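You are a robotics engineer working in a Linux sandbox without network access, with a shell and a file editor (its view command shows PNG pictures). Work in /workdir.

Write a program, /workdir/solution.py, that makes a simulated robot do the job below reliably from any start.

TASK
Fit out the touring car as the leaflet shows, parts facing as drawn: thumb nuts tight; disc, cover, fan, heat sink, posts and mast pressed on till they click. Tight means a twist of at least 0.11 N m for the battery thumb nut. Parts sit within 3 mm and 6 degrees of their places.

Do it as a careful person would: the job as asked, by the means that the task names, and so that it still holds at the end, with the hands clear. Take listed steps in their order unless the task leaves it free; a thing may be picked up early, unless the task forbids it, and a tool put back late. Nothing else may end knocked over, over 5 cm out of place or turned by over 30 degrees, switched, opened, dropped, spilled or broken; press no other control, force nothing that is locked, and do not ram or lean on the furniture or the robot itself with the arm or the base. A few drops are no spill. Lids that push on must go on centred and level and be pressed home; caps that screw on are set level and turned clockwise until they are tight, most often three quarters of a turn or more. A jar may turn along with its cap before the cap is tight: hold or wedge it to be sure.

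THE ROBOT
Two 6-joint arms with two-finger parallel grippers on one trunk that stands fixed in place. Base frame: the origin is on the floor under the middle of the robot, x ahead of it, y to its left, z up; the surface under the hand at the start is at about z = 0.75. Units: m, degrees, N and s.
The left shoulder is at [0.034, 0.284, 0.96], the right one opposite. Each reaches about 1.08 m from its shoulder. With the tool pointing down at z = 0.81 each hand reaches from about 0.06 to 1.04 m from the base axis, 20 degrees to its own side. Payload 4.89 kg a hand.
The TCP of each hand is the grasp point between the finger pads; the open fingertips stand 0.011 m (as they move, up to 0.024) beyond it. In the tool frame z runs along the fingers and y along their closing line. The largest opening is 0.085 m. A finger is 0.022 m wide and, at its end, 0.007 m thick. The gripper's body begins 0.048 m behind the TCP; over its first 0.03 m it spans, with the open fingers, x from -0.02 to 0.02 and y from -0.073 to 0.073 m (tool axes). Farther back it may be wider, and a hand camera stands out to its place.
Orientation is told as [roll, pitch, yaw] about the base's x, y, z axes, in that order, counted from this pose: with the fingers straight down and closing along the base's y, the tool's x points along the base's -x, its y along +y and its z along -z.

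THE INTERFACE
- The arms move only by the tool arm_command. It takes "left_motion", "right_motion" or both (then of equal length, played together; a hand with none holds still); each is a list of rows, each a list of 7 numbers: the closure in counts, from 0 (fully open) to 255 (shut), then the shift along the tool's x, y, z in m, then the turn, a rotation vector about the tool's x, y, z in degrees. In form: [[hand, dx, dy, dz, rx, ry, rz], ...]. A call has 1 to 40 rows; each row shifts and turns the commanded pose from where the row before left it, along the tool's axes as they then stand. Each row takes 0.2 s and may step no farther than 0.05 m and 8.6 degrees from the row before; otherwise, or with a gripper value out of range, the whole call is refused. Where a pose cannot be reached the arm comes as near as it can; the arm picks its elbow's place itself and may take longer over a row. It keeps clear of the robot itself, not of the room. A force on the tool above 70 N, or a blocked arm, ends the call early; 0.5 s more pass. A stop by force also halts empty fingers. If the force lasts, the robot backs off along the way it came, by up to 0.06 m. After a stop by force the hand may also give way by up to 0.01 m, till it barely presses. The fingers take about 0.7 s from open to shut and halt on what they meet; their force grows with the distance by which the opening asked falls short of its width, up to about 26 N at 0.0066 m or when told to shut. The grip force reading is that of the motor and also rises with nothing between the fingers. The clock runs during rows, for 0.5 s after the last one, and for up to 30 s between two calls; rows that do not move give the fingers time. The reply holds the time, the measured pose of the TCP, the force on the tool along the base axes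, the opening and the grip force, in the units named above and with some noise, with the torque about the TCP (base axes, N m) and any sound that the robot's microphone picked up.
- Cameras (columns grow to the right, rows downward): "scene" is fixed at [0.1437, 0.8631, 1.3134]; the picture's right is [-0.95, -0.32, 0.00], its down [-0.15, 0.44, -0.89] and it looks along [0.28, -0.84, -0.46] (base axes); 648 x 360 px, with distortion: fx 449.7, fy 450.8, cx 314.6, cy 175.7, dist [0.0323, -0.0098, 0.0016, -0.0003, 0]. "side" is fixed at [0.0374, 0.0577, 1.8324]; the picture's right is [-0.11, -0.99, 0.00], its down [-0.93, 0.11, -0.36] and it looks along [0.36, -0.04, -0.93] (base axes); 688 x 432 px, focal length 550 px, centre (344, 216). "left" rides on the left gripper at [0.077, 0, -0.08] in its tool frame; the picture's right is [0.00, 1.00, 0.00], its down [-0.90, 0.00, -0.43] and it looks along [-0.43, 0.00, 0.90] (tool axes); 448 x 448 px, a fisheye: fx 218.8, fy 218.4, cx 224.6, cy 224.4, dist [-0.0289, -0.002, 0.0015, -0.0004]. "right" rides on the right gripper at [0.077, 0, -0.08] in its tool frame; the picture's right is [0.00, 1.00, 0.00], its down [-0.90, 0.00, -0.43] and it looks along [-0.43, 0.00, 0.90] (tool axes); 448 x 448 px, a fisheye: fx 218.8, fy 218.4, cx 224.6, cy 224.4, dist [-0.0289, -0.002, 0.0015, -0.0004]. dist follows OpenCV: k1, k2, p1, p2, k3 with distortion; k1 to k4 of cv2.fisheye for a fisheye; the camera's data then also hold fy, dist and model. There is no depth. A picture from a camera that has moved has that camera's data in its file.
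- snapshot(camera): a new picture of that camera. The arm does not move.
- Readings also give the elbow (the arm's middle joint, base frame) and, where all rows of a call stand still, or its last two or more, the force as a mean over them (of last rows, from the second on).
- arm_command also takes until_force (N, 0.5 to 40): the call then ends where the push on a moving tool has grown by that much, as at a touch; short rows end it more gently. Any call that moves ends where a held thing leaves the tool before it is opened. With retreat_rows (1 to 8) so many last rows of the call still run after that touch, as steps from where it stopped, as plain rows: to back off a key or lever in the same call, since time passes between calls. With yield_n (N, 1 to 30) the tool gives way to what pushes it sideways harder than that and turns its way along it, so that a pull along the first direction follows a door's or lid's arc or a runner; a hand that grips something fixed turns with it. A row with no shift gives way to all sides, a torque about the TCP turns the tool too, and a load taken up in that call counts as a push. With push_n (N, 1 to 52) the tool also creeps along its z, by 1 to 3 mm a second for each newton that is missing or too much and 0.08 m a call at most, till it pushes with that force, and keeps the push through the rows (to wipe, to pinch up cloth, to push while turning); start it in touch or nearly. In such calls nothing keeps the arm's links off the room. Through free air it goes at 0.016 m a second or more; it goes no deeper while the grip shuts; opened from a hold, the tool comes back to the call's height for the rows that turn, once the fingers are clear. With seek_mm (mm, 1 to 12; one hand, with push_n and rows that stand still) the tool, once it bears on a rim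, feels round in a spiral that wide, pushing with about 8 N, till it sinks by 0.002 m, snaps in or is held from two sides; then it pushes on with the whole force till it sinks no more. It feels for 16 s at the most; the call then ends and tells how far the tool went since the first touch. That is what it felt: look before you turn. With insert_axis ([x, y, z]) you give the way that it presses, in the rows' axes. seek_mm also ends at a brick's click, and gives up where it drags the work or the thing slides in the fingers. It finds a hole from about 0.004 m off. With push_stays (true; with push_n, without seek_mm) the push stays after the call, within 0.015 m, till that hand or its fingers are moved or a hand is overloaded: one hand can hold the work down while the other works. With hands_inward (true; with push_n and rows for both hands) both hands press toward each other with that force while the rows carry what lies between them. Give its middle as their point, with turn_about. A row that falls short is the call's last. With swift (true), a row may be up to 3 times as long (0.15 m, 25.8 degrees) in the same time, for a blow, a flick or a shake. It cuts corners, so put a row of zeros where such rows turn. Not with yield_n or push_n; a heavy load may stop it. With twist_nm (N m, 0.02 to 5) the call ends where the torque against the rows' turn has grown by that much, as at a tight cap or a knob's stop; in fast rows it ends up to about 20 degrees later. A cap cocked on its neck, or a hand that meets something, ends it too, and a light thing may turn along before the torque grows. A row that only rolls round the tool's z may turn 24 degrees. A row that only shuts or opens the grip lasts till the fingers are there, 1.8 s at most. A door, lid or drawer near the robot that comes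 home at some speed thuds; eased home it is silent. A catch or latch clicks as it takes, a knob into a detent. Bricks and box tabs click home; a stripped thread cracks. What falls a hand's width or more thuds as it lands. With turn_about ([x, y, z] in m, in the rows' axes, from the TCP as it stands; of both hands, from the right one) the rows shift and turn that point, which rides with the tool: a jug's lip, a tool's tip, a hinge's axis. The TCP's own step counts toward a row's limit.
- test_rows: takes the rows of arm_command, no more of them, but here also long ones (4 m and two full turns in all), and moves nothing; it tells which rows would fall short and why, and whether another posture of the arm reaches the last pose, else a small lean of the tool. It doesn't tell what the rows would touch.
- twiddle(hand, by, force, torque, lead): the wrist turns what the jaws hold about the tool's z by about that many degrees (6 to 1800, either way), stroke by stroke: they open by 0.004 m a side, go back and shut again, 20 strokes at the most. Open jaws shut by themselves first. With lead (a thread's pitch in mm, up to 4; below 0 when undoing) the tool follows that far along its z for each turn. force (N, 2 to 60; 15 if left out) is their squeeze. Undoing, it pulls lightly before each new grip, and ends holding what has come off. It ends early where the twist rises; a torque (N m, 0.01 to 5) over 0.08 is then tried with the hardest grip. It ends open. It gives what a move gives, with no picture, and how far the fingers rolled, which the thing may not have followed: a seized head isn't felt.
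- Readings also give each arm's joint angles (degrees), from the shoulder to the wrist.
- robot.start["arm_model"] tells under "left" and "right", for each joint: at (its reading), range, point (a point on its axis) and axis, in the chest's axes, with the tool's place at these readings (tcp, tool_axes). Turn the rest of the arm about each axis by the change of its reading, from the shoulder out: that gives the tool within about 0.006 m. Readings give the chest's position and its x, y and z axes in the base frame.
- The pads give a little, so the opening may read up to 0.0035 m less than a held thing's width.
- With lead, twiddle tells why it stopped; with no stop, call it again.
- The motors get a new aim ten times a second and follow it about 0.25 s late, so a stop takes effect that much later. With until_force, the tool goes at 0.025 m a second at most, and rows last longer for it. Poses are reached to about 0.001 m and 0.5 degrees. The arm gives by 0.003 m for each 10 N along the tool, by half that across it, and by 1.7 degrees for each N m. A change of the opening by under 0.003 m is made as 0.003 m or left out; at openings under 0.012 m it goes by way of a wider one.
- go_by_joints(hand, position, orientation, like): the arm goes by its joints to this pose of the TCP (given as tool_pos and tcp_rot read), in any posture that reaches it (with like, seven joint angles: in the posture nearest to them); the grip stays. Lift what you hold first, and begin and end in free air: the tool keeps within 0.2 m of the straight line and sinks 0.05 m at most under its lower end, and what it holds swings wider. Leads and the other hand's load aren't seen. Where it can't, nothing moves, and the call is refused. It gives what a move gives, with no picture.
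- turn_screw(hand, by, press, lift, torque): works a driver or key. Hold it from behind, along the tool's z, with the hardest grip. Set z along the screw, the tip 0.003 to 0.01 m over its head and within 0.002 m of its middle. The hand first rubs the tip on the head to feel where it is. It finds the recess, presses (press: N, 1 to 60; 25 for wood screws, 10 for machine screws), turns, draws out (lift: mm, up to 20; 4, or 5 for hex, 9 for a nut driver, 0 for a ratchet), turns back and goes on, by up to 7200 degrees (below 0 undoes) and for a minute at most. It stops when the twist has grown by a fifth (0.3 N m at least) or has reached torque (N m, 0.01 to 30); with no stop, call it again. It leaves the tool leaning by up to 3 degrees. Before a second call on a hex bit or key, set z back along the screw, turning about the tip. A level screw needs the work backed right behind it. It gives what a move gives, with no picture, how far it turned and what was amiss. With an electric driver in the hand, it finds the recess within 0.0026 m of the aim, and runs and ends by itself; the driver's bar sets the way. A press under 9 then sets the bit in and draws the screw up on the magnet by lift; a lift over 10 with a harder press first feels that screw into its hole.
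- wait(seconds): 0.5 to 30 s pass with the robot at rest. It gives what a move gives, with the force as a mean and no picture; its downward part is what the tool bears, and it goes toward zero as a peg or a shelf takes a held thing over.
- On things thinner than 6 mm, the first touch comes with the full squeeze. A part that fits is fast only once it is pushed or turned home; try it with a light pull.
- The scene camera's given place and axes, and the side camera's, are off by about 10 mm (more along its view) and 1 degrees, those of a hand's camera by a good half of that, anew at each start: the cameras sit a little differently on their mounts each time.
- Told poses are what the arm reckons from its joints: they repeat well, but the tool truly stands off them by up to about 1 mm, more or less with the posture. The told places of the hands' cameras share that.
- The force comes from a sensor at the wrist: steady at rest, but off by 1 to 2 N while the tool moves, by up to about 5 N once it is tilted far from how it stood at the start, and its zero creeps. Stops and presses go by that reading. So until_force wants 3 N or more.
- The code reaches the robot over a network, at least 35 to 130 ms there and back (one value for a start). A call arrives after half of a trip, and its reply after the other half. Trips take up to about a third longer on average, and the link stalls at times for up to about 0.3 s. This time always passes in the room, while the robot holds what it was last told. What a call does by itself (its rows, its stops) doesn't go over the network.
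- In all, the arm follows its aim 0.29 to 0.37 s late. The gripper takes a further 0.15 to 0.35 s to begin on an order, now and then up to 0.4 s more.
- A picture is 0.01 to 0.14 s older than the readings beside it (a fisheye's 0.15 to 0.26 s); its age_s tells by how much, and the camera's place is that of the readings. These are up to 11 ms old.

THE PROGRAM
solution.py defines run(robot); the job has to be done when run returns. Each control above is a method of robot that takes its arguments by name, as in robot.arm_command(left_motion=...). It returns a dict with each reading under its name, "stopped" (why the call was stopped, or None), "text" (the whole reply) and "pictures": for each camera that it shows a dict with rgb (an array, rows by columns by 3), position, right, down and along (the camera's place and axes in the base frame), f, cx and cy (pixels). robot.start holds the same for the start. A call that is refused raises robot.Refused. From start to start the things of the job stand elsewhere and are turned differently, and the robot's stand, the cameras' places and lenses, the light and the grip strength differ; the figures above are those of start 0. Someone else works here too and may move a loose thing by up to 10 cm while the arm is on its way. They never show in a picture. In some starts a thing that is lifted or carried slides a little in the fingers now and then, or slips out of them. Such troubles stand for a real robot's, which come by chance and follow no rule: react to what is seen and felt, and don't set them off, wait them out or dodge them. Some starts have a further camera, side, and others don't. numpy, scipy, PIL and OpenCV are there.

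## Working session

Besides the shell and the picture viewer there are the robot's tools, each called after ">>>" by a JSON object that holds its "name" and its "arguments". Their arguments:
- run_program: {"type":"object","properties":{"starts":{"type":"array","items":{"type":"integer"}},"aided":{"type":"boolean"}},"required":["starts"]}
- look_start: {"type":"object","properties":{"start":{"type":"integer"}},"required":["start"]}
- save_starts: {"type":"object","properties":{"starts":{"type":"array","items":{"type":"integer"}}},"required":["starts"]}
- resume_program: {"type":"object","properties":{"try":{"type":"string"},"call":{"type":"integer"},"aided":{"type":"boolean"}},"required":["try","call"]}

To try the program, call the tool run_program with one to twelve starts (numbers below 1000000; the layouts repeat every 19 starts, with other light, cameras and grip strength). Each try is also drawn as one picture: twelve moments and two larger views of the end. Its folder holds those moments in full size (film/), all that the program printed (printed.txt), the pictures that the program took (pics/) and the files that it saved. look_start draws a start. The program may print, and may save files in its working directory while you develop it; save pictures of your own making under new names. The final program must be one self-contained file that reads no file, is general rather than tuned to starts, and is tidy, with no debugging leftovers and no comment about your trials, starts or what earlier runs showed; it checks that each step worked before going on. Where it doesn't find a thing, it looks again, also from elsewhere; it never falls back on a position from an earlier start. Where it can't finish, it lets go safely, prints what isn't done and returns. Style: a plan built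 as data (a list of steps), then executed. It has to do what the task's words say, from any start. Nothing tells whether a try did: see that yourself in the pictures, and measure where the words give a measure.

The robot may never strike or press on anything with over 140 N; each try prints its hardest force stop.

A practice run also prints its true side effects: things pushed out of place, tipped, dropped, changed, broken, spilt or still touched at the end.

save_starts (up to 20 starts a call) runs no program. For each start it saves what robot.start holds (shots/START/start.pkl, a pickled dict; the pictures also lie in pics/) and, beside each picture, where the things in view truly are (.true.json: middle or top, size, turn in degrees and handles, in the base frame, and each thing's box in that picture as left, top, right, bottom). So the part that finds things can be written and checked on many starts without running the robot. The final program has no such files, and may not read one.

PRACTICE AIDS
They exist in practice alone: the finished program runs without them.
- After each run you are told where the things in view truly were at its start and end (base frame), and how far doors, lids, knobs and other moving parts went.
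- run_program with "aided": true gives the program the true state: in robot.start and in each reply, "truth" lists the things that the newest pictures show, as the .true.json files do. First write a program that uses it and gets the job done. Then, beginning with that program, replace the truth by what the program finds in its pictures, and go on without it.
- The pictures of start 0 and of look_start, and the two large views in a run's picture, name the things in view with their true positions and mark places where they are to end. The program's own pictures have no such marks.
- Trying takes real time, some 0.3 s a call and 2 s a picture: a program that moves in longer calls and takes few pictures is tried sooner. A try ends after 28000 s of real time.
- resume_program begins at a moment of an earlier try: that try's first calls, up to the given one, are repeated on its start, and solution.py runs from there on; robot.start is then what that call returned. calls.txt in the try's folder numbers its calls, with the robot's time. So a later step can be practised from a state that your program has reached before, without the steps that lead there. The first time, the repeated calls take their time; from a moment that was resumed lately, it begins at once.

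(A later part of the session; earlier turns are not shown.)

```bash
cd /workdir && python3 dev/lg.py 027_1016 "foam bumper" | cut -c1-560
```

```text
#469 t683 foam bumper 
 479 seen 0.61 o1.4 [202.8 220.1 1.9] [-148 -89 59] | misfit 220.4 -36.1 119.4 | grip left SPOT c7.4 1/45 w18+10/10 to [300 4 19.4] [180 -45 30] | took 0.1 w12.0/18.0 0.5 | down: left 0.3 
 507 seen 0.62 o1.4 [313.5 12 8.3] [0 0 31] | misfit 122.5 -29.7 31.1 | grip left SEAT c2.4 1/0 w36+10/10 | took 1.1 w24.0/36.0 3.9 | TF=[1 1 0] | at [-0.1 0.3 30.3] | > push=10 seek=3 z=91.1 F=[5 2 8] w=24.0 | > push=2 z=91.2 F=[1 1 0] w=24.0 | at [-3.6 1.2 30.2] | TF=[0 1 1] | at [-0.1 0.7 30.2] | > push=10 seek=6 z=91.0 F=[0 -4 6] w=24.4 | > push=2 z=91.2 F=[0 -2 3] w=24.0 | at [2.3 7.3 30.1] | TF=[1 0 0] | down: left 0.8 | TROUBLE it did not go in 
 550 seen 0.54 o1.2 [313.9 12.4 8.5] [180 -3 31] | misfit 123.0 -29.5 30.9 | grip left SEAT c5.4 3/0 w36+10/10 | took 0.6 w24.4/36.0 1.9 | TF=[1 0 0] | at [0.1 0.2 30.1] | > push=10 seek=3 z=90.2 F=[5 3 7] w=24.0 | > push=2 z=90.6 F=[2 2 4] w=24.4 | at [-2.4 2.5 30.1] | TF=[0 0 1] | at [0.3 0.4 30.4] | > push=10 seek=6 z=90.6 F=[2 -4 6] w=24.4 | > push=2 z=90.6 F=[2 -1 2] w=24.4 | at [2.8 7.6 30] | TF=[0 0 0] | down: left 0.1 | TROUBLE it did not go in 
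 595 seen 0.60 o1.5 [313.8 12.3 8.6] [-180 -3 31] | misfit 122.8 -29.4 30.8 | grip left SEAT c7.2 30/30 w36+10/10 | took 0.6 w24.4/36.0 1.4 | TF=[2 0 0] | at [0.3 0.3 29.9] | > push=10 seek=3 z=91.8 F=[0 -6 7] w=24.4 | > push=2 z=91.8 F=[1 -3 2] w=24.4 | at [1.3 1.2 29.6] | TF=[2 -1 -1] | at [-0.1 0.6 30] | > push=10 seek=6 z=91.6 F=[-5 0 8] w=24.4 | > push=2 z=91.9 F=[0 -1 2] w=24.4 | at [6.2 -1.7 29.8] | down: left 0.4 | TROUBLE it did not go in 
 639 seen 0.59 o1.4 [313.7 10.6 8.5] [-180 -3 29] | misfit 122.5 -29.5 29.3 | grip left SEAT c7.2 30/30 w36+10/10 | took 1.5 w24.4/36.0 4.0 | TF=[0 2 2] | at [0.7 -0.5 30.1] | > push=10 seek=3 z=93.3 F=[-6 3 8] w=24.4 | > push=2 z=93.3 F=[0 1 2] w=24.0 | at [2.5 -5.2 30.1] | TF=[0 2 3] | at [-0.4 -0.2 30.1] | > push=10 seek=6 z=93.1 F=[1 -2 8] w=24.4 | > push=2 z=93.3 F=[0 2 1] w=24.0 | at [3.1 7.3 30.2] | TF=[0 2 2] | down: left 0.4 | TROUBLE it did not go in 
 684 seen 0.58 o1.4 [313 10.9 8.1] [0 -3 30] | misfit 121.9 -29.9 30.6 | grip left SPOT c0.5 3/0 w36+10/10 to [300 4 9.4] [180 0 30] | took 1.8 w24.4/36.0 3.4 | down: left 1.4 
 713 seen 0.55 o1.4 [301.2 3.9 9] [0 -1 31] | misfit 109.6 -29.0 30.6 | grip left SEAT c10.1 30/30 w36+10/10 | took 0.3 w24.4/36.0 2.7 | TF=[2 -1 -2] | at [0 -0.1 30.7] | > push=10 seek=3 z=92.2 F=[6 1 5] w=24.4 | > push=2 z=92.3 F=[4 0 2] w=24.4 | at [-3 0.8 30.9] | TF=[1 -2 -1] | at [-0.7 -0.1 31.1] | > push=10 seek=6 z=92.2 F=[5 -4 7] w=24.4 | > push=2 z=92.2 F=[3 -2 2] w=24.4 | at [-4.7 5.5 30.6] | down: left 0.3 | TROUBLE it did not go in 
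 758 seen 0.58 o1.4 [300.6 3.4 8.3] [0 -3 29] | misfit 109.1 -29.7 28.9 | grip left SEAT c10.1 30/30 w36+10/10 | took 0.9 w24.4/36.0 3.0 | TF=[0 1 2] | at [0.5 0 30.1] | > push=10 seek=3 z=92.5 F=[-3 5 8] w=24.4 | > push=2 z=92.4 F=[0 1 2] w=24.4 | at [1.4 -4.7 29.9] | TF=[0 1 2] | at [-0.1 0.2 30.3] | > push=10 seek=6 z=92.3 F=[-5 2 9] w=24.4 | > push=2 z=92.5 F=[0 0 1] w=24.4 | at [6.9 -2.5 30] | down: left 0.6 | TROUBLE it did not go in 
 803 seen 0.58 o1.4 [300 3.3 8.5] [0 -3 30] | misfit 108.5 -29.5 30.2 | grip left SPOT c0.5 3/0 w36+10/10 to [300 4 9.4] [180 0 30] | took 1.1 w25.2/36.0 -0.5 | down: left 0.5 
 831 seen 0.56 o1.4 [299.9 4.9 8.8] [0 0 29] | misfit 108.4 -29.2 29.0 | grip left SEAT c14.2 0/0 w36+10/10 | took 1.0 w24.0/36.0 2.4 | TF=[1 0 1] | at [0.3 -0.4 30.8] | > push=10 seek=3 z=91.6 F=[2 0 6] w=24.0 | > push=2 z=91.6 F=[0 1 2] w=24.0 | at [-2.2 2.6 30.8] | TF=[2 1 2] | at [0.4 -0.4 30.7] | > push=10 seek=6 z=91.6 F=[0 -5 8] w=24.4 | > push=2 z=91.5 F=[0 0 2] w=24.0 | at [3.8 6.8 30.6] | down: left 0.6 | TROUBLE it did not go in | GAVE UP 
#1252 t2456 foam bumper 
 1262 seen 0.60 o1.3 [299.5 5.3 8.7] [-180 -2 29] | misfit 108.1 -29.3 28.9 | grip left SPOT c0.5 2/0 w36+10/10 to [300 4 9.4] [180 0 30] | took 1.1 w24.4/36.0 2.0 | TF=[1 1 1] | down: left 0.2 
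 1292 seen 0.57 o1.5 [299.9 3.5 8.9] [0 -1 30] | misfit 108.3 -29.1 30.1 | grip left SPOT c0.3 1/0 w36+10/10 to [300 4 9.4] [180 0 30] | took 0.8 w24.4/36.0 -0.6 | down: left 0.9 
 1320 seen 0.56 o1.4 [299.5 4.1 8.8] [0 -1 30] | misfit 108.0 -29.2 29.9 | grip left SPOT c0.4 1/0 w36+10/10 to [300 4 9.4] [180 0 30] | took 1.0 w24.0/36.0 0.0 | down: left 0.8 
 1348 seen 0.56 o1.4 [299.6 3.5 9] [0 -1 30] | misfit 108.1 -29.0 30.2 | grip left SPOT c0.4 1/0 w36+10/10 to [300 4 9.4] [180 0 30] | took 0.5 w24.0/36.0 -0.3 | down: left 0.6 
 1376 seen 0.56 o1.5 [299.5 3.7 8.9] [0 -1 30] | misfit 108.0 -29.1 30.1 | grip left SPOT c0.3 1/0 w36+10/10 to [300 4 9.4] [180 0 30] | took 0.8 w24.0/36.0 -0.9 | down: left 0.6 
 1404 seen 0.56 o1.4 [300.4 3.4 8.8] [0 -1 30] | misfit 108.9 -29.2 30.2 | grip left SEAT c19.1 30/30 w36+10/10 | took 1.3 w24.4/36.0 -0.4 | TF=[2 -1 0] | at [-0.4 0 30.3] | > push=10 seek=3 z=88.3 F=[2 3 5] w=36.0 | > push=2 z=88.5 F=[3 3 3] w=36.0 | at [0.3 0.7 28.4] | TF=[1 -1 -1] | at [0.6 0.5 28.6] | > push=10 seek=6 z=59.2 F=[2 0 0] w=36.0 SANK | at [0.6 0.3 -1.1] | near 0.55 890 free 0.55 887 
 1440 seen 0.55 o0.7 [191.8 0.3 37.9] [-180 1 0] | misfit 0.4 -0.1 0.8
```

```bash
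cd /workdir && wc -l src/* && cat src/60_cell.py
```

```text
   217 src/10_geometry.py
   302 src/20_models.py
   186 src/30_vision.py
   137 src/35_colour.py
   184 src/40_arm.py
   285 src/45_search.py
   261 src/50_planning.py
   330 src/52_grips.py
    96 src/55_calibration.py
   160 src/60_cell.py
   390 src/70_skills.py
  2548 total
# ---------------------------------------------------------------------------------------------
# The work cell: getting about and looking
# ---------------------------------------------------------------------------------------------

PARKS = {"left": hand_pose((380, 500, 1150), 0), "right": hand_pose((330, -350, 1170), 0)}
SURVEY_COLUMNS = {"left": (0, 140, 270, 380), "right": (-140, -280, -420)}
SURVEY_ROWS = (200, 40, -150)


class Cell:
    """Both arms and what they know of the bench. One arm works while the other is parked."""

    def __init__(self, robot, scene):
        self.robot, self.scene = robot, scene
        self.arms = [Arm(robot, side) for side in ("left", "right")]
        self.planners = {arm: Planner(scene, arm, other) for arm, other in (self.arms, self.arms[::-1])}
        self.parked, self.sighted = set(), list(self.arms)

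    @property
    def snaps(self):
        return sum(arm.snaps for arm in self.arms)

    @property
    def time(self):
        return max(arm.reading["t"] for arm in self.arms)

    def park(self, arm):
        if arm not in self.parked:
            arm.follow(self.planners[arm].route(arm.base @ PARKS[arm.side]))
            self.parked.add(arm)

    def call_up(self, arm):
        """Give an arm the bench to itself."""
        self.park(self.planners[arm].other)
        self.parked.discard(arm)
        return self.planners[arm]

    def nearest_arm(self, place):
        return self.sighted[-1 if place[0] < -100 else 0]

    def set_opening(self, arm, opening):
        """Open or shut the empty hand, higher up if there is no room for that where it is."""
        if abs(arm.opening - opening) > 1:
            tool, blocks = arm.tool, hand_blocks(*sorted((max(arm.opening, 0), opening)))
            cloud = self.scene.cloud(tool[:3, 3])
            rise = next((rise for rise in range(0, 120, 15) if headroom(raised(tool, rise), cloud, blocks, 4) > 0), 0)
            if rise:
                arm.follow([raised(tool, rise)], 15)
            arm.set_opening(opening)

    def look(self, arm, target, size, nearest, count, slants, part=None):
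        """Pictures of a place from directions that differ, are open and are easy to get to."""
        planner, views = self.call_up(arm), []
        self.set_opening(arm, WIDE_OPEN)
        choices = planner.viewpoints(np.asarray(target, float), size, nearest, slants, part)

        def merit(choice):
            sight = unit(choice.eye - target)
            apart = min([length(sight - unit(view.eye - target)) for view in views], default=0)
            return (4 * choice.in_sight + 3 * min(apart, 0.9) - length(choice.eye - target) / 60
                    - 0.25 * planner.effort(choice.tool, choice.angles))

        while choices and len(views) < count:
            choice = max(choices, key=merit)
            choices.remove(choice)
            try:
                way = planner.route(choice.tool)
            except Trouble:
                continue
            arm.follow(way)
            views.append(arm.picture())
        return views

    def overlook(self, arm, offset=0):
        """Pictures of an arm's share of the table."""
        columns = SURVEY_COLUMNS[arm.side]
        if len(self.sighted) == 1:
            columns = sorted(sum(SURVEY_COLUMNS.values(), ()))
        return [view for index, x in enumerate(columns) for y in SURVEY_ROWS[::(-1) ** index]
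                for view in self.look(arm, (x + offset, y - offset / 2, 0), 30, 215, 1, (18,))]

    def get_bearings(self):
        """Find the bench and the leaflet, calibrate the cameras and look for all the parts."""
        first = [View(self.robot.start["pictures"][arm.side], arm) for arm in self.arms]
        glares = [(view.rgb.min(2) > 250).mean() for view in first]
        first = [view for view, glare in zip(first, glares) if glare < 0.15 or glare == min(glares)]
        self.sighted, base = [view.arm for view in first], inverse(rough_bench(first))
        for arm in self.arms:
            arm.base = base
        self.scene.leaflet, survey = find_leaflet(first), []
        for arm in self.sighted:
            views = self.look(arm, (0, 20, 42), 60, 200, 6, (8, 30))
            calibrate_roughly(arm, views)
            self.scene.leaflet = find_leaflet(first + views)
            views += self.overlook(arm)
            agreement = calibrate_finely(arm, views)
            note(f"{arm.side} agreement {agreement:.2f} glare {glares}")
            if agreement > 0.45:
                arm.palette = Palette(views, self.scene.things())
                survey += views
        self.sighted = [arm for arm in self.sighted if arm.palette]
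        if not self.sighted:
            raise Trouble("the cameras do not show the car")
        for arm in self.arms:
            if arm not in self.sighted:
                arm.base = self.sighted[0].base
        find_parts(self.scene, survey)

    def close_up(self, arm, part):
        """A finder with pictures of the place where a part is thought to be."""
        radius, things = part.kind.solid.radius, self.scene.things(part)
        views = self.look(arm, part.place, radius, 95 + 0.6 * radius, 3, (15, 45), part)
        KEEP("close", part, views)
        if len(views) < 2:
            raise Trouble(f"the {arm.side} camera cannot get a view of it")
        floor = ground if part.place[2] < DECK_TOP else self.scene.tops(part)
        return Finder(part.kind, [Evidence(view, things) for view in views], things, floor)

    def inspect(self, arm, part, trusted):
        """Measure a part's pose from close by, and tell whether it is there. A trusted pose is favoured."""
        finder = self.close_up(arm, part)
        fit = finder.locate(part.pose)
        if trusted:
            near = finder.polish(part.pose, (1.2, 0.8, 0.8), doubt=(1, 1, 1, 2, 2, 2))
            note(f"  near {near.support:.2f} {near.score:.0f} free {fit.support:.2f} {fit.score:.0f}")
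            if near.support > SEEN and (near.score > fit.score - 30 or overlaps(part.kind, fit.pose, finder.things)):
                fit = near
        note(f"  seen {fit.support:.2f} odds {fit.odds / (fit.pixels + 1):.1f} {show_pose(fit.pose)}")
        if fit.support < SEEN:
            return False
        part.plain = fit.support > PLAIN
        part.pose = squared(part.kind, nearest_like(part.kind, fit.pose, part.pose))
        if part.kind.lettering:
            part.pose = lettered(part.kind, part.pose, [witness.view for witness in finder.evidence])
        return True

    def search(self, part):
        """Look for a part round the place where it was, keeping clear of that, and then all over the table."""
        last, tops = part.pose, self.scene.tops(part)

        def sweeps():
            if last is not None:
                arm, middle = self.nearest_arm(last[:3, 3]), last[:3, 3] * (1, 1, 0)
                yield [view for side in (X + Y, Y - X, -X - Y, X - Y)
                       for view in self.look(arm, middle + 45 * side, 30, 200, 1, (18,))], SEARCH_ROUNDS[:4]
            offset = RANDOM.uniform(-50, 50)
            yield [view for arm in self.sighted for view in self.overlook(arm, offset)], SEARCH_ROUNDS

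        for views, rounds in sweeps():
            KEEP("search", part, views)
            part.pose = None
            for floor in (tops, ground):
                find_parts(self.scene, views, floor, rounds)
                if part.pose is not None:
                    return
            part.pose = last
        part.mirages.clear()
        raise Trouble("it is nowhere to be seen")
```

```bash
cd /workdir && cat src/70_skills.py
```

```text
# ---------------------------------------------------------------------------------------------
# The plan
# ---------------------------------------------------------------------------------------------

@dataclass
class Joint:
    """How a part is fastened: how far above its seat it may stop before that, and the force that seeks it."""
    outcome: str
    resting: float
    highest: float
    force: float


LAID = Joint("seated", resting=0, highest=2.3, force=10)
CLICKED = Joint("clicked on", resting=0, highest=2.4, force=25)
SCREWED = Joint("tight", resting=5.3, highest=6.8, force=8)
CLICK_FORCE, NUT_TORQUE, NUT_PITCH = 34, 0.16, 0.8


@dataclass(eq=False)
class Step:
    """A part's seat, how far above that it meets the car and may be let go, and the kinds that lie under it."""
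    kind: Kind
    place: tuple
    joint: Joint
    entry: float
    early: float = 0
    after: tuple = ()

    def __str__(self):
        return f"the {self.kind.name} at x = {self.place[0]}, y = {self.place[1]} mm on the car"

    @property
    def seat(self):
        return shift(*self.place)

    def misfit(self, pose):
        """How far a pose is beside the seat, above it and turned from it."""
        offset, axis = pose[:3, 3] - self.place, self.kind.axis
        if axis is None or self.kind.lettering:
            angle = min(angle_between(pose @ like, SAME) for like in self.kind.fits)
        else:
            angle = tilt_of(self.kind, pose)
        return length(offset[:2]), offset[2], angle

    def is_home(self, pose, leeway=1.0):
        beside, above, angle = np.divide(self.misfit(pose), leeway)
        return beside < 2.5 and abs(above) < 2.2 and angle < (4 if self.kind.lettering else 5.5)

    def is_over(self, pose):
        beside, above, _ = self.misfit(pose)
        return beside < 4 and -3 < above < self.joint.highest + self.early + 1

    def is_engaged(self, pose):
        return self.is_over(pose) and self.misfit(pose)[2] < 12


PLAN = [
    Step(MOTOR, (-73, 32, 47), LAID, entry=11),
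    Step(CONTROLLER, (-25, 36, 39.5), LAID, entry=6),
    Step(RECEIVER, (21, 36, 37), LAID, entry=7),
    Step(SERVO, (72, 36, 49.5), LAID, entry=12),
    Step(HEAT_SINK, (-73, 32, 64.3), CLICKED, entry=8, after=(MOTOR,)),
    Step(FAN, (-25, 36, 52.8), CLICKED, entry=4, after=(CONTROLLER,)),
    Step(COVER, (21, 36, 42.7), CLICKED, entry=9, after=(RECEIVER,)),
    Step(DISC, (81.8, 36, 69.7), CLICKED, entry=6, after=(SERVO,)),
    Step(FOAM, (191.6, 0, 38), LAID, entry=31, early=10),
    Step(TRANSPONDER, (85, -36, 35), LAID, entry=4),
    Step(BATTERY, (0, -33, 41.5), LAID, entry=7),
    Step(PLATE, (184, 0, 53.3), LAID, entry=13, early=4, after=(FOAM,)),
    Step(STRAP, (0, -33, 60.3), LAID, entry=14, early=4, after=(BATTERY,)),
    Step(NUT, (60, -33, 62.7), SCREWED, entry=11, after=(STRAP,)),
    Step(NUT, (-60, -33, 62.7), SCREWED, entry=11, after=(STRAP,)),
    Step(MAST, (-87, -49, 71.8), CLICKED, entry=10),
    Step(POST, (184, 30, 73), CLICKED, entry=10, early=4, after=(PLATE,)),
    Step(POST, (184, -30, 73), CLICKED, entry=10, early=4, after=(PLATE,)),
    Step(POST, (-150, 28, 98.7), CLICKED, entry=10, early=4),
    Step(POST, (-150, -28, 98.7), CLICKED, entry=10, early=4),
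]


# ---------------------------------------------------------------------------------------------
# Fitting one part
# ---------------------------------------------------------------------------------------------

# When to give up on a part, and the robot's time in seconds after which nothing more is begun.
MOST_ROUNDS, MOST_TROUBLES, CLOSING_TIME = 18, 7, 9000
# The angle of the wrist's last joint from which it has room for long strokes on a nut.
WOUND_BACK = -80


class Fitter:
    """Takes one part to its seat: looks at it, does what its pose calls for, and looks again."""

    def __init__(self, cell, step, part):
        self.cell, self.step, self.part, self.snaps = cell, step, part, cell.snaps
        self.arm = self.next_arm = None
        self.on_car = self.fast = self.tried_to_fasten = False
        self.moves = self.seatings = self.misses = 0

    @property
    def clicked(self):
        return self.step.joint is CLICKED and self.cell.snaps > self.snaps

    def fit(self):
        """Go on till the part is fitted, and tell whether it came to that."""
        troubles = 0
        for _ in range(MOST_ROUNDS):
            if troubles == MOST_TROUBLES or self.cell.time > CLOSING_TIME:
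                break
            try:
                if self.clicked or self.advance():
                    return True
            except Exception as trouble:
                print(f"{self.part.kind.name}: {trouble}")
                note("  TROUBLE", trouble, "" if isinstance(trouble, Trouble) else traceback.format_exc()[-700:])
                troubles += 1
                self.get_clear(park=troubles > 1)
        return self.clicked

    def advance(self):
        """Look at the part and do the next thing for it; tell whether it is fitted."""
        step, part = self.step, self.part
        self.find()
        note("  misfit %.1f %.1f %.1f" % step.misfit(part.pose), "fast" if self.fast else "")
        if step.is_home(part.pose, 1 + 0.15 * max(self.seatings - 1, 0)) and (self.fast or step.joint is LAID):
            return True
        self.cell.call_up(self.arm)
        if step.is_engaged(part.pose) and not self.tried_to_fasten and (step.joint is not LAID or step.early):
            fasten = self.screw if step.joint is SCREWED else self.press
            fasten()
            self.tried_to_fasten = True
        else:
            self.move()
        return False

    def find(self):
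        """Measure the part's pose, after a search if it is not where it was, and call up an arm for it."""
        cell, part = self.cell, self.part
        for _ in range(3):
            if part.pose is not None:
                self.arm = self.next_arm if self.next_arm in cell.sighted else cell.nearest_arm(part.place)
                if self.misses > 1 and not part.plain:
                    part.mirages = [(part.place, part.kind.solid.radius)]
                elif cell.inspect(self.arm, part, self.on_car):
                    self.arm = self.next_arm or self.arm
                    return
                else:
                    part.mirages = part.mirages[-2:] + [(part.place, 8)]
            self.on_car, self.next_arm, self.misses = False, None, 0
            cell.search(part)
        raise Trouble("it cannot be made out")

    @property
    def planner(self):
        return self.cell.planners[self.arm]

    def swap_arms(self, reason):
        """Leave the next try to the other arm."""
        self.next_arm = self.planner.other
        raise Trouble(reason)

    def move(self):
        """Carry the part to its seat, or to a place that is better to take it from."""
        arm, step, part = self.arm, self.step, self.part
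        heights = step.joint.resting + np.linspace(0, step.early, 3 if step.early else 1)
        grip = find_grip(self.planner, part, OnSeat(part.kind, step.seat, heights), self.moves)
        self.misses += 1
        if grip is None:
            self.swap_arms(f"the {arm.side} hand has no room to grip it")
        note(f"  grip {self.arm.side} seats={grip.seats} c{grip.cost:.1f} {slant(grip.take[:3, 2]):.0f}/{slant(grip.put[:3, 2]):.0f} w{grip.width:.0f}+{grip.opening - grip.width:.0f}/{grip.release - grip.width:.0f} to {show_pose(grip.goal)}")
        self.on_car, self.next_arm = False, None
        part.bad_grips.append(grip.take)
        self.take(grip)
        origin = self.lift(grip)
        try:
            if grip.seats:
                self.insert(grip)
            else:
                self.set_down(grip, grip.goal)
        except Trouble:
            if self.holds(grip):
                arm.feel(raised(arm.tool, 25), force=7)
                self.set_down(grip, origin)
                self.let_go(grip.opening)
            else:
                part.pose = arm.tool @ inverse(grip.hold)
                part.pose[2, 3] = self.cell.scene.tops(part)(part.place) + 8
            raise
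        part.bad_grips.pop()
        self.moves += 1
        self.next_arm = arm if grip.seats or grip.leads_on else None
        self.let_go(grip.release)

    def holds(self, grip):
        squash = 15 if self.part.kind is FOAM else 3.6
        return -squash < self.arm.opening - grip.width < 3 and self.arm.opening > 1

    def is_loose(self):
        """Whether the held part follows a light pull."""
        return self.arm.feel(raised(self.arm.tool, 4), force=4, stride=0.5) < 2

    def reach(self, tools, opening, standoff):
        """Bring the empty hand to where it can advance straight to the first of some poses that it can get to."""
        self.cell.set_opening(self.arm, opening)
        for tool in tools[:6]:
            try:
                way = self.planner.approach(tool, opening, standoff)
            except Trouble:
                continue
            self.arm.follow(way + [way[-1], tool @ shift(z=-standoff)])
            return tool
        return self.swap_arms(f"the {self.arm.side} hand cannot get to it")

    def back_off(self, distance=RETREAT):
        self.arm.follow(retreat(self.arm.tool, distance), 8)

    def let_go(self, opening):
        self.arm.set_opening(opening)
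        self.back_off()

    def take(self, grip):
        """Shut the fingers on the part, and take back the push that this puts on it."""
        arm = self.arm
        self.reach([grip.take], grip.opening, standoff_for(self.part, grip))
        if arm.feel(grip.take, force=6) > 3:
            note(f"  left {length((arm.tool - grip.take)[:3, 3]):.1f} at {show_pose(arm.tool)}")
            self.back_off()
            raise Trouble("the fingers met something on their way to it")
        before = arm.upthrust
        arm.set_opening(0)
        note(f"  took: left {length((arm.tool - grip.take)[:3, 3]):.1f} width {arm.opening:.1f}/{grip.width:.1f} {arm.upthrust - before:.1f}")
        if not self.holds(grip):
            self.let_go(grip.opening)
            raise Trouble("the fingers did not close on it")
        self.misses, self.part.mirages = 0, []
        x, _, z, _, angle, _ = twist_between(grip.take, arm.tool)
        correction = shift(x, 0, z) @ turn(Y, angle)
        grip.take, grip.hold = grip.take @ correction, grip.hold @ correction
        if arm.upthrust > before + 1.5:
            arm.follow([raised(arm.tool, GIVE * (arm.upthrust - before))])
        KEEP_HAND(self, grip, "A")

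    def lift(self, grip):
        """Lift the gripped part, gently enough to leave the car where it is; tell where it could be put back."""
        arm, step, part, start = self.arm, self.step, self.part, self.arm.tool
        seated = step.is_over(part.pose)
        way = [raised(start, 45)] if seated else self.planner.way_out(part, grip)[1:]
        note("  out", (way[-1] - start)[:3, 3]) if length((way[-1] - start)[:2, 3]) > 3 else None
        if seated and step.joint is not LAID and not self.is_loose():
            part.pose, self.tried_to_fasten = nearest_like(part.kind, part.pose, SAME), False
            self.fast |= step.joint is CLICKED and step.is_home(part.pose)
        elif arm.feel(*way, force=4.5 + part.kind.weight) > 8 and self.holds(grip):
            part.snags.append((arm.tool @ inverse(grip.hold))[:3, 3])
            arm.feel(raised(arm.tool, (start - arm.tool)[2, 3]), force=3)
            part.pose = arm.tool @ inverse(grip.hold)
        else:
            self.fast = False
            return raised(way[-1], (grip.take - way[-1])[2, 3]) @ inverse(grip.hold)
        self.on_car = seated
        self.let_go(grip.opening)
        raise Trouble("it did not come free")

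    def carry(self, grip, pose):
        """Bring the held part to a pose in free air."""
        arm = self.arm
        if self.holds(grip):
            arm.follow(self.planner.route(pose @ grip.hold, load=(self.part, grip.hold)))
        if not self.holds(grip):
            raise Trouble("it slipped out of the fingers")
        KEEP_HAND(self, grip, "B")

    def set_down(self, grip, pose):
        self.carry(grip, raised(pose, HOVER))
        self.arm.feel(pose @ grip.hold, force=3)
        note(f"  down: left {length((self.arm.tool - pose @ grip.hold)[:3, 3]):.1f}")
        self.part.pose = self.arm.tool @ inverse(grip.hold)

    def insert(self, grip):
        """Lower the held part into its seat by touch, and press it till it clicks if it is to."""
        arm, step, joint = self.arm, self.step, self.step.joint
        seat = placed(grip.goal, step.place)
        early = grip.goal[2, 3] - step.place[2] - joint.resting

        def height():
            return (arm.tool @ inverse(grip.hold))[2, 3] - step.place[2]

        def is_in():
            return self.clicked or self.holds(grip) and height() < joint.highest + early

        self.carry(grip, raised(seat, max(HOVER, step.entry + 20)))
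        for reach in (3, 6):
            arm.feel(raised(seat, step.entry + 4) @ grip.hold)
            arm.feel(raised(grip.put, -0.5 if early else -2), stride=2)
            note(f"  at {(arm.tool @ inverse(grip.hold))[:3, 3] - step.place}")
            if self.holds(grip) and not is_in():
                arm.push(joint.force, seek_mm=reach)
                note(f"  at {(arm.tool @ inverse(grip.hold))[:3, 3] - step.place}")
            if is_in():
                break
            arm.feel(raised(arm.tool, max(step.entry + 8 - height(), 4)), force=7, stride=2)
            if not self.holds(grip):
                raise Trouble("it slipped out of the fingers")
        else:
            raise Trouble("it did not go in")
        if joint is CLICKED and not early and not self.clicked:
            arm.push(joint.force + 3)
            if step.kind.slender and not self.clicked and self.holds(grip) and self.is_loose():
                raise Trouble("it did not click on")
        if early and not self.clicked and height() < early - 2:
            arm.feel(raised(arm.tool, early - height()))
        self.part.pose = raised(seat, joint.resting)
        self.on_car, self.tried_to_fasten = True, False
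        self.seatings += 1

    def press(self):
        """Press the part home with the shut fingertips."""
        arm, step, part = self.arm, self.step, self.part
        tool = self.reach(presses(self.planner, part, max(step.misfit(part.pose)[1], 0) + 1), 0, 10)
        if arm.feel(raised(tool, -step.early - 4), stride=2) > 1.5:
            arm.push(CLICK_FORCE if step.joint is CLICKED else 6)
        note(f"  pressed {(arm.tool - tool)[:3, 3]}")
        part.pose, self.on_car = placed(part.pose, step.place), True
        self.back_off(12)

    def screw(self):
        """Turn a nut that sits on its stud till it is tight. One that has slid all the way down is upside down."""
        arm, step, part = self.arm, self.step, self.part
        tip = np.array([*step.place[:2], max(part.place[2], step.place[2]) - 3 + fingertip(16)])
        postures = [(tool, self.planner.joints(tool)) for tool in (hand_pose(tip, spin) for spin in range(0, 360, 15))]
        postures = [(abs(angles[-1] - WOUND_BACK), tool) for tool, angles in postures if angles is not None]
        tool = self.reach([tool for _, tool in sorted(postures, key=lambda entry: entry[0])], 24, 20)
        if arm.feel(tool) < 3:
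            for _ in range(4):
                stopped = arm.twiddle(1080, NUT_TORQUE, NUT_PITCH)
                note(f"  twiddled {(arm.tool - tool)[:3, 3]} {stopped}")
                if stopped or arm.tool[2, 3] - fingertip(16) < step.place[2] - 5.5:
                    self.fast = "torque asked for" in str(stopped)
                    break
            if self.fast:
                part.pose, self.on_car = placed(part.pose, step.place), True
            elif step.misfit(part.pose)[1] < step.joint.resting / 2:
                part.pose = part.pose @ turn(X, 180)
        self.let_go(24)

    def get_clear(self, park):
        """Set down what the hand may hold, and lift it off the work."""
        arm = self.arm
        if arm and arm not in self.cell.parked:
            with suppress(Trouble):
                if arm.counts == counts_for(0) and arm.opening > 1:
                    arm.feel(raised(arm.tool, -150), force=3)
                    self.let_go(min(max(arm.opening + 8, LEAST_OPENING), WIDE_OPEN))
                arm.feel(raised(arm.tool, max(120 - arm.tool[2, 3], 5)), force=7)
                if park:
                    self.cell.park(arm)


# ---------------------------------------------------------------------------------------------
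# The job
# ---------------------------------------------------------------------------------------------

def carry_out(cell, step):
    """Fit the nearest loose part of a step's kind, and tell whether that worked."""
    note(step.kind.name)
    part = min((part for part in cell.scene.parts if part.kind is step.kind and not part.fitted),
               key=lambda part: np.inf if part.pose is None else length(part.place - step.place))
    part.fitted = Fitter(cell, step, part).fit()
    return part.fitted


def run(robot):
    """Go through the plan in its order, and then once more through whatever is left of it."""
    cell, to_do = Cell(robot, Scene([Part(step.kind) for step in PLAN])), list(PLAN)
    try:
        cell.get_bearings()
        note("missing", [part.kind.name for part in cell.scene.parts if part.pose is None])
        for step in PLAN * 2:
            if step in to_do and not any(other.kind in step.after for other in to_do) and carry_out(cell, step):
                to_do.remove(step)
                print(f"{step.joint.outcome}: {step}")
    except Exception as trouble:
        print(trouble)
    for arm in cell.arms:
        with suppress(Trouble):
            cell.park(arm)
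    for step in to_do:
        print(f"not done: {step}")
    if not to_do:
        print("all parts are fitted")
```

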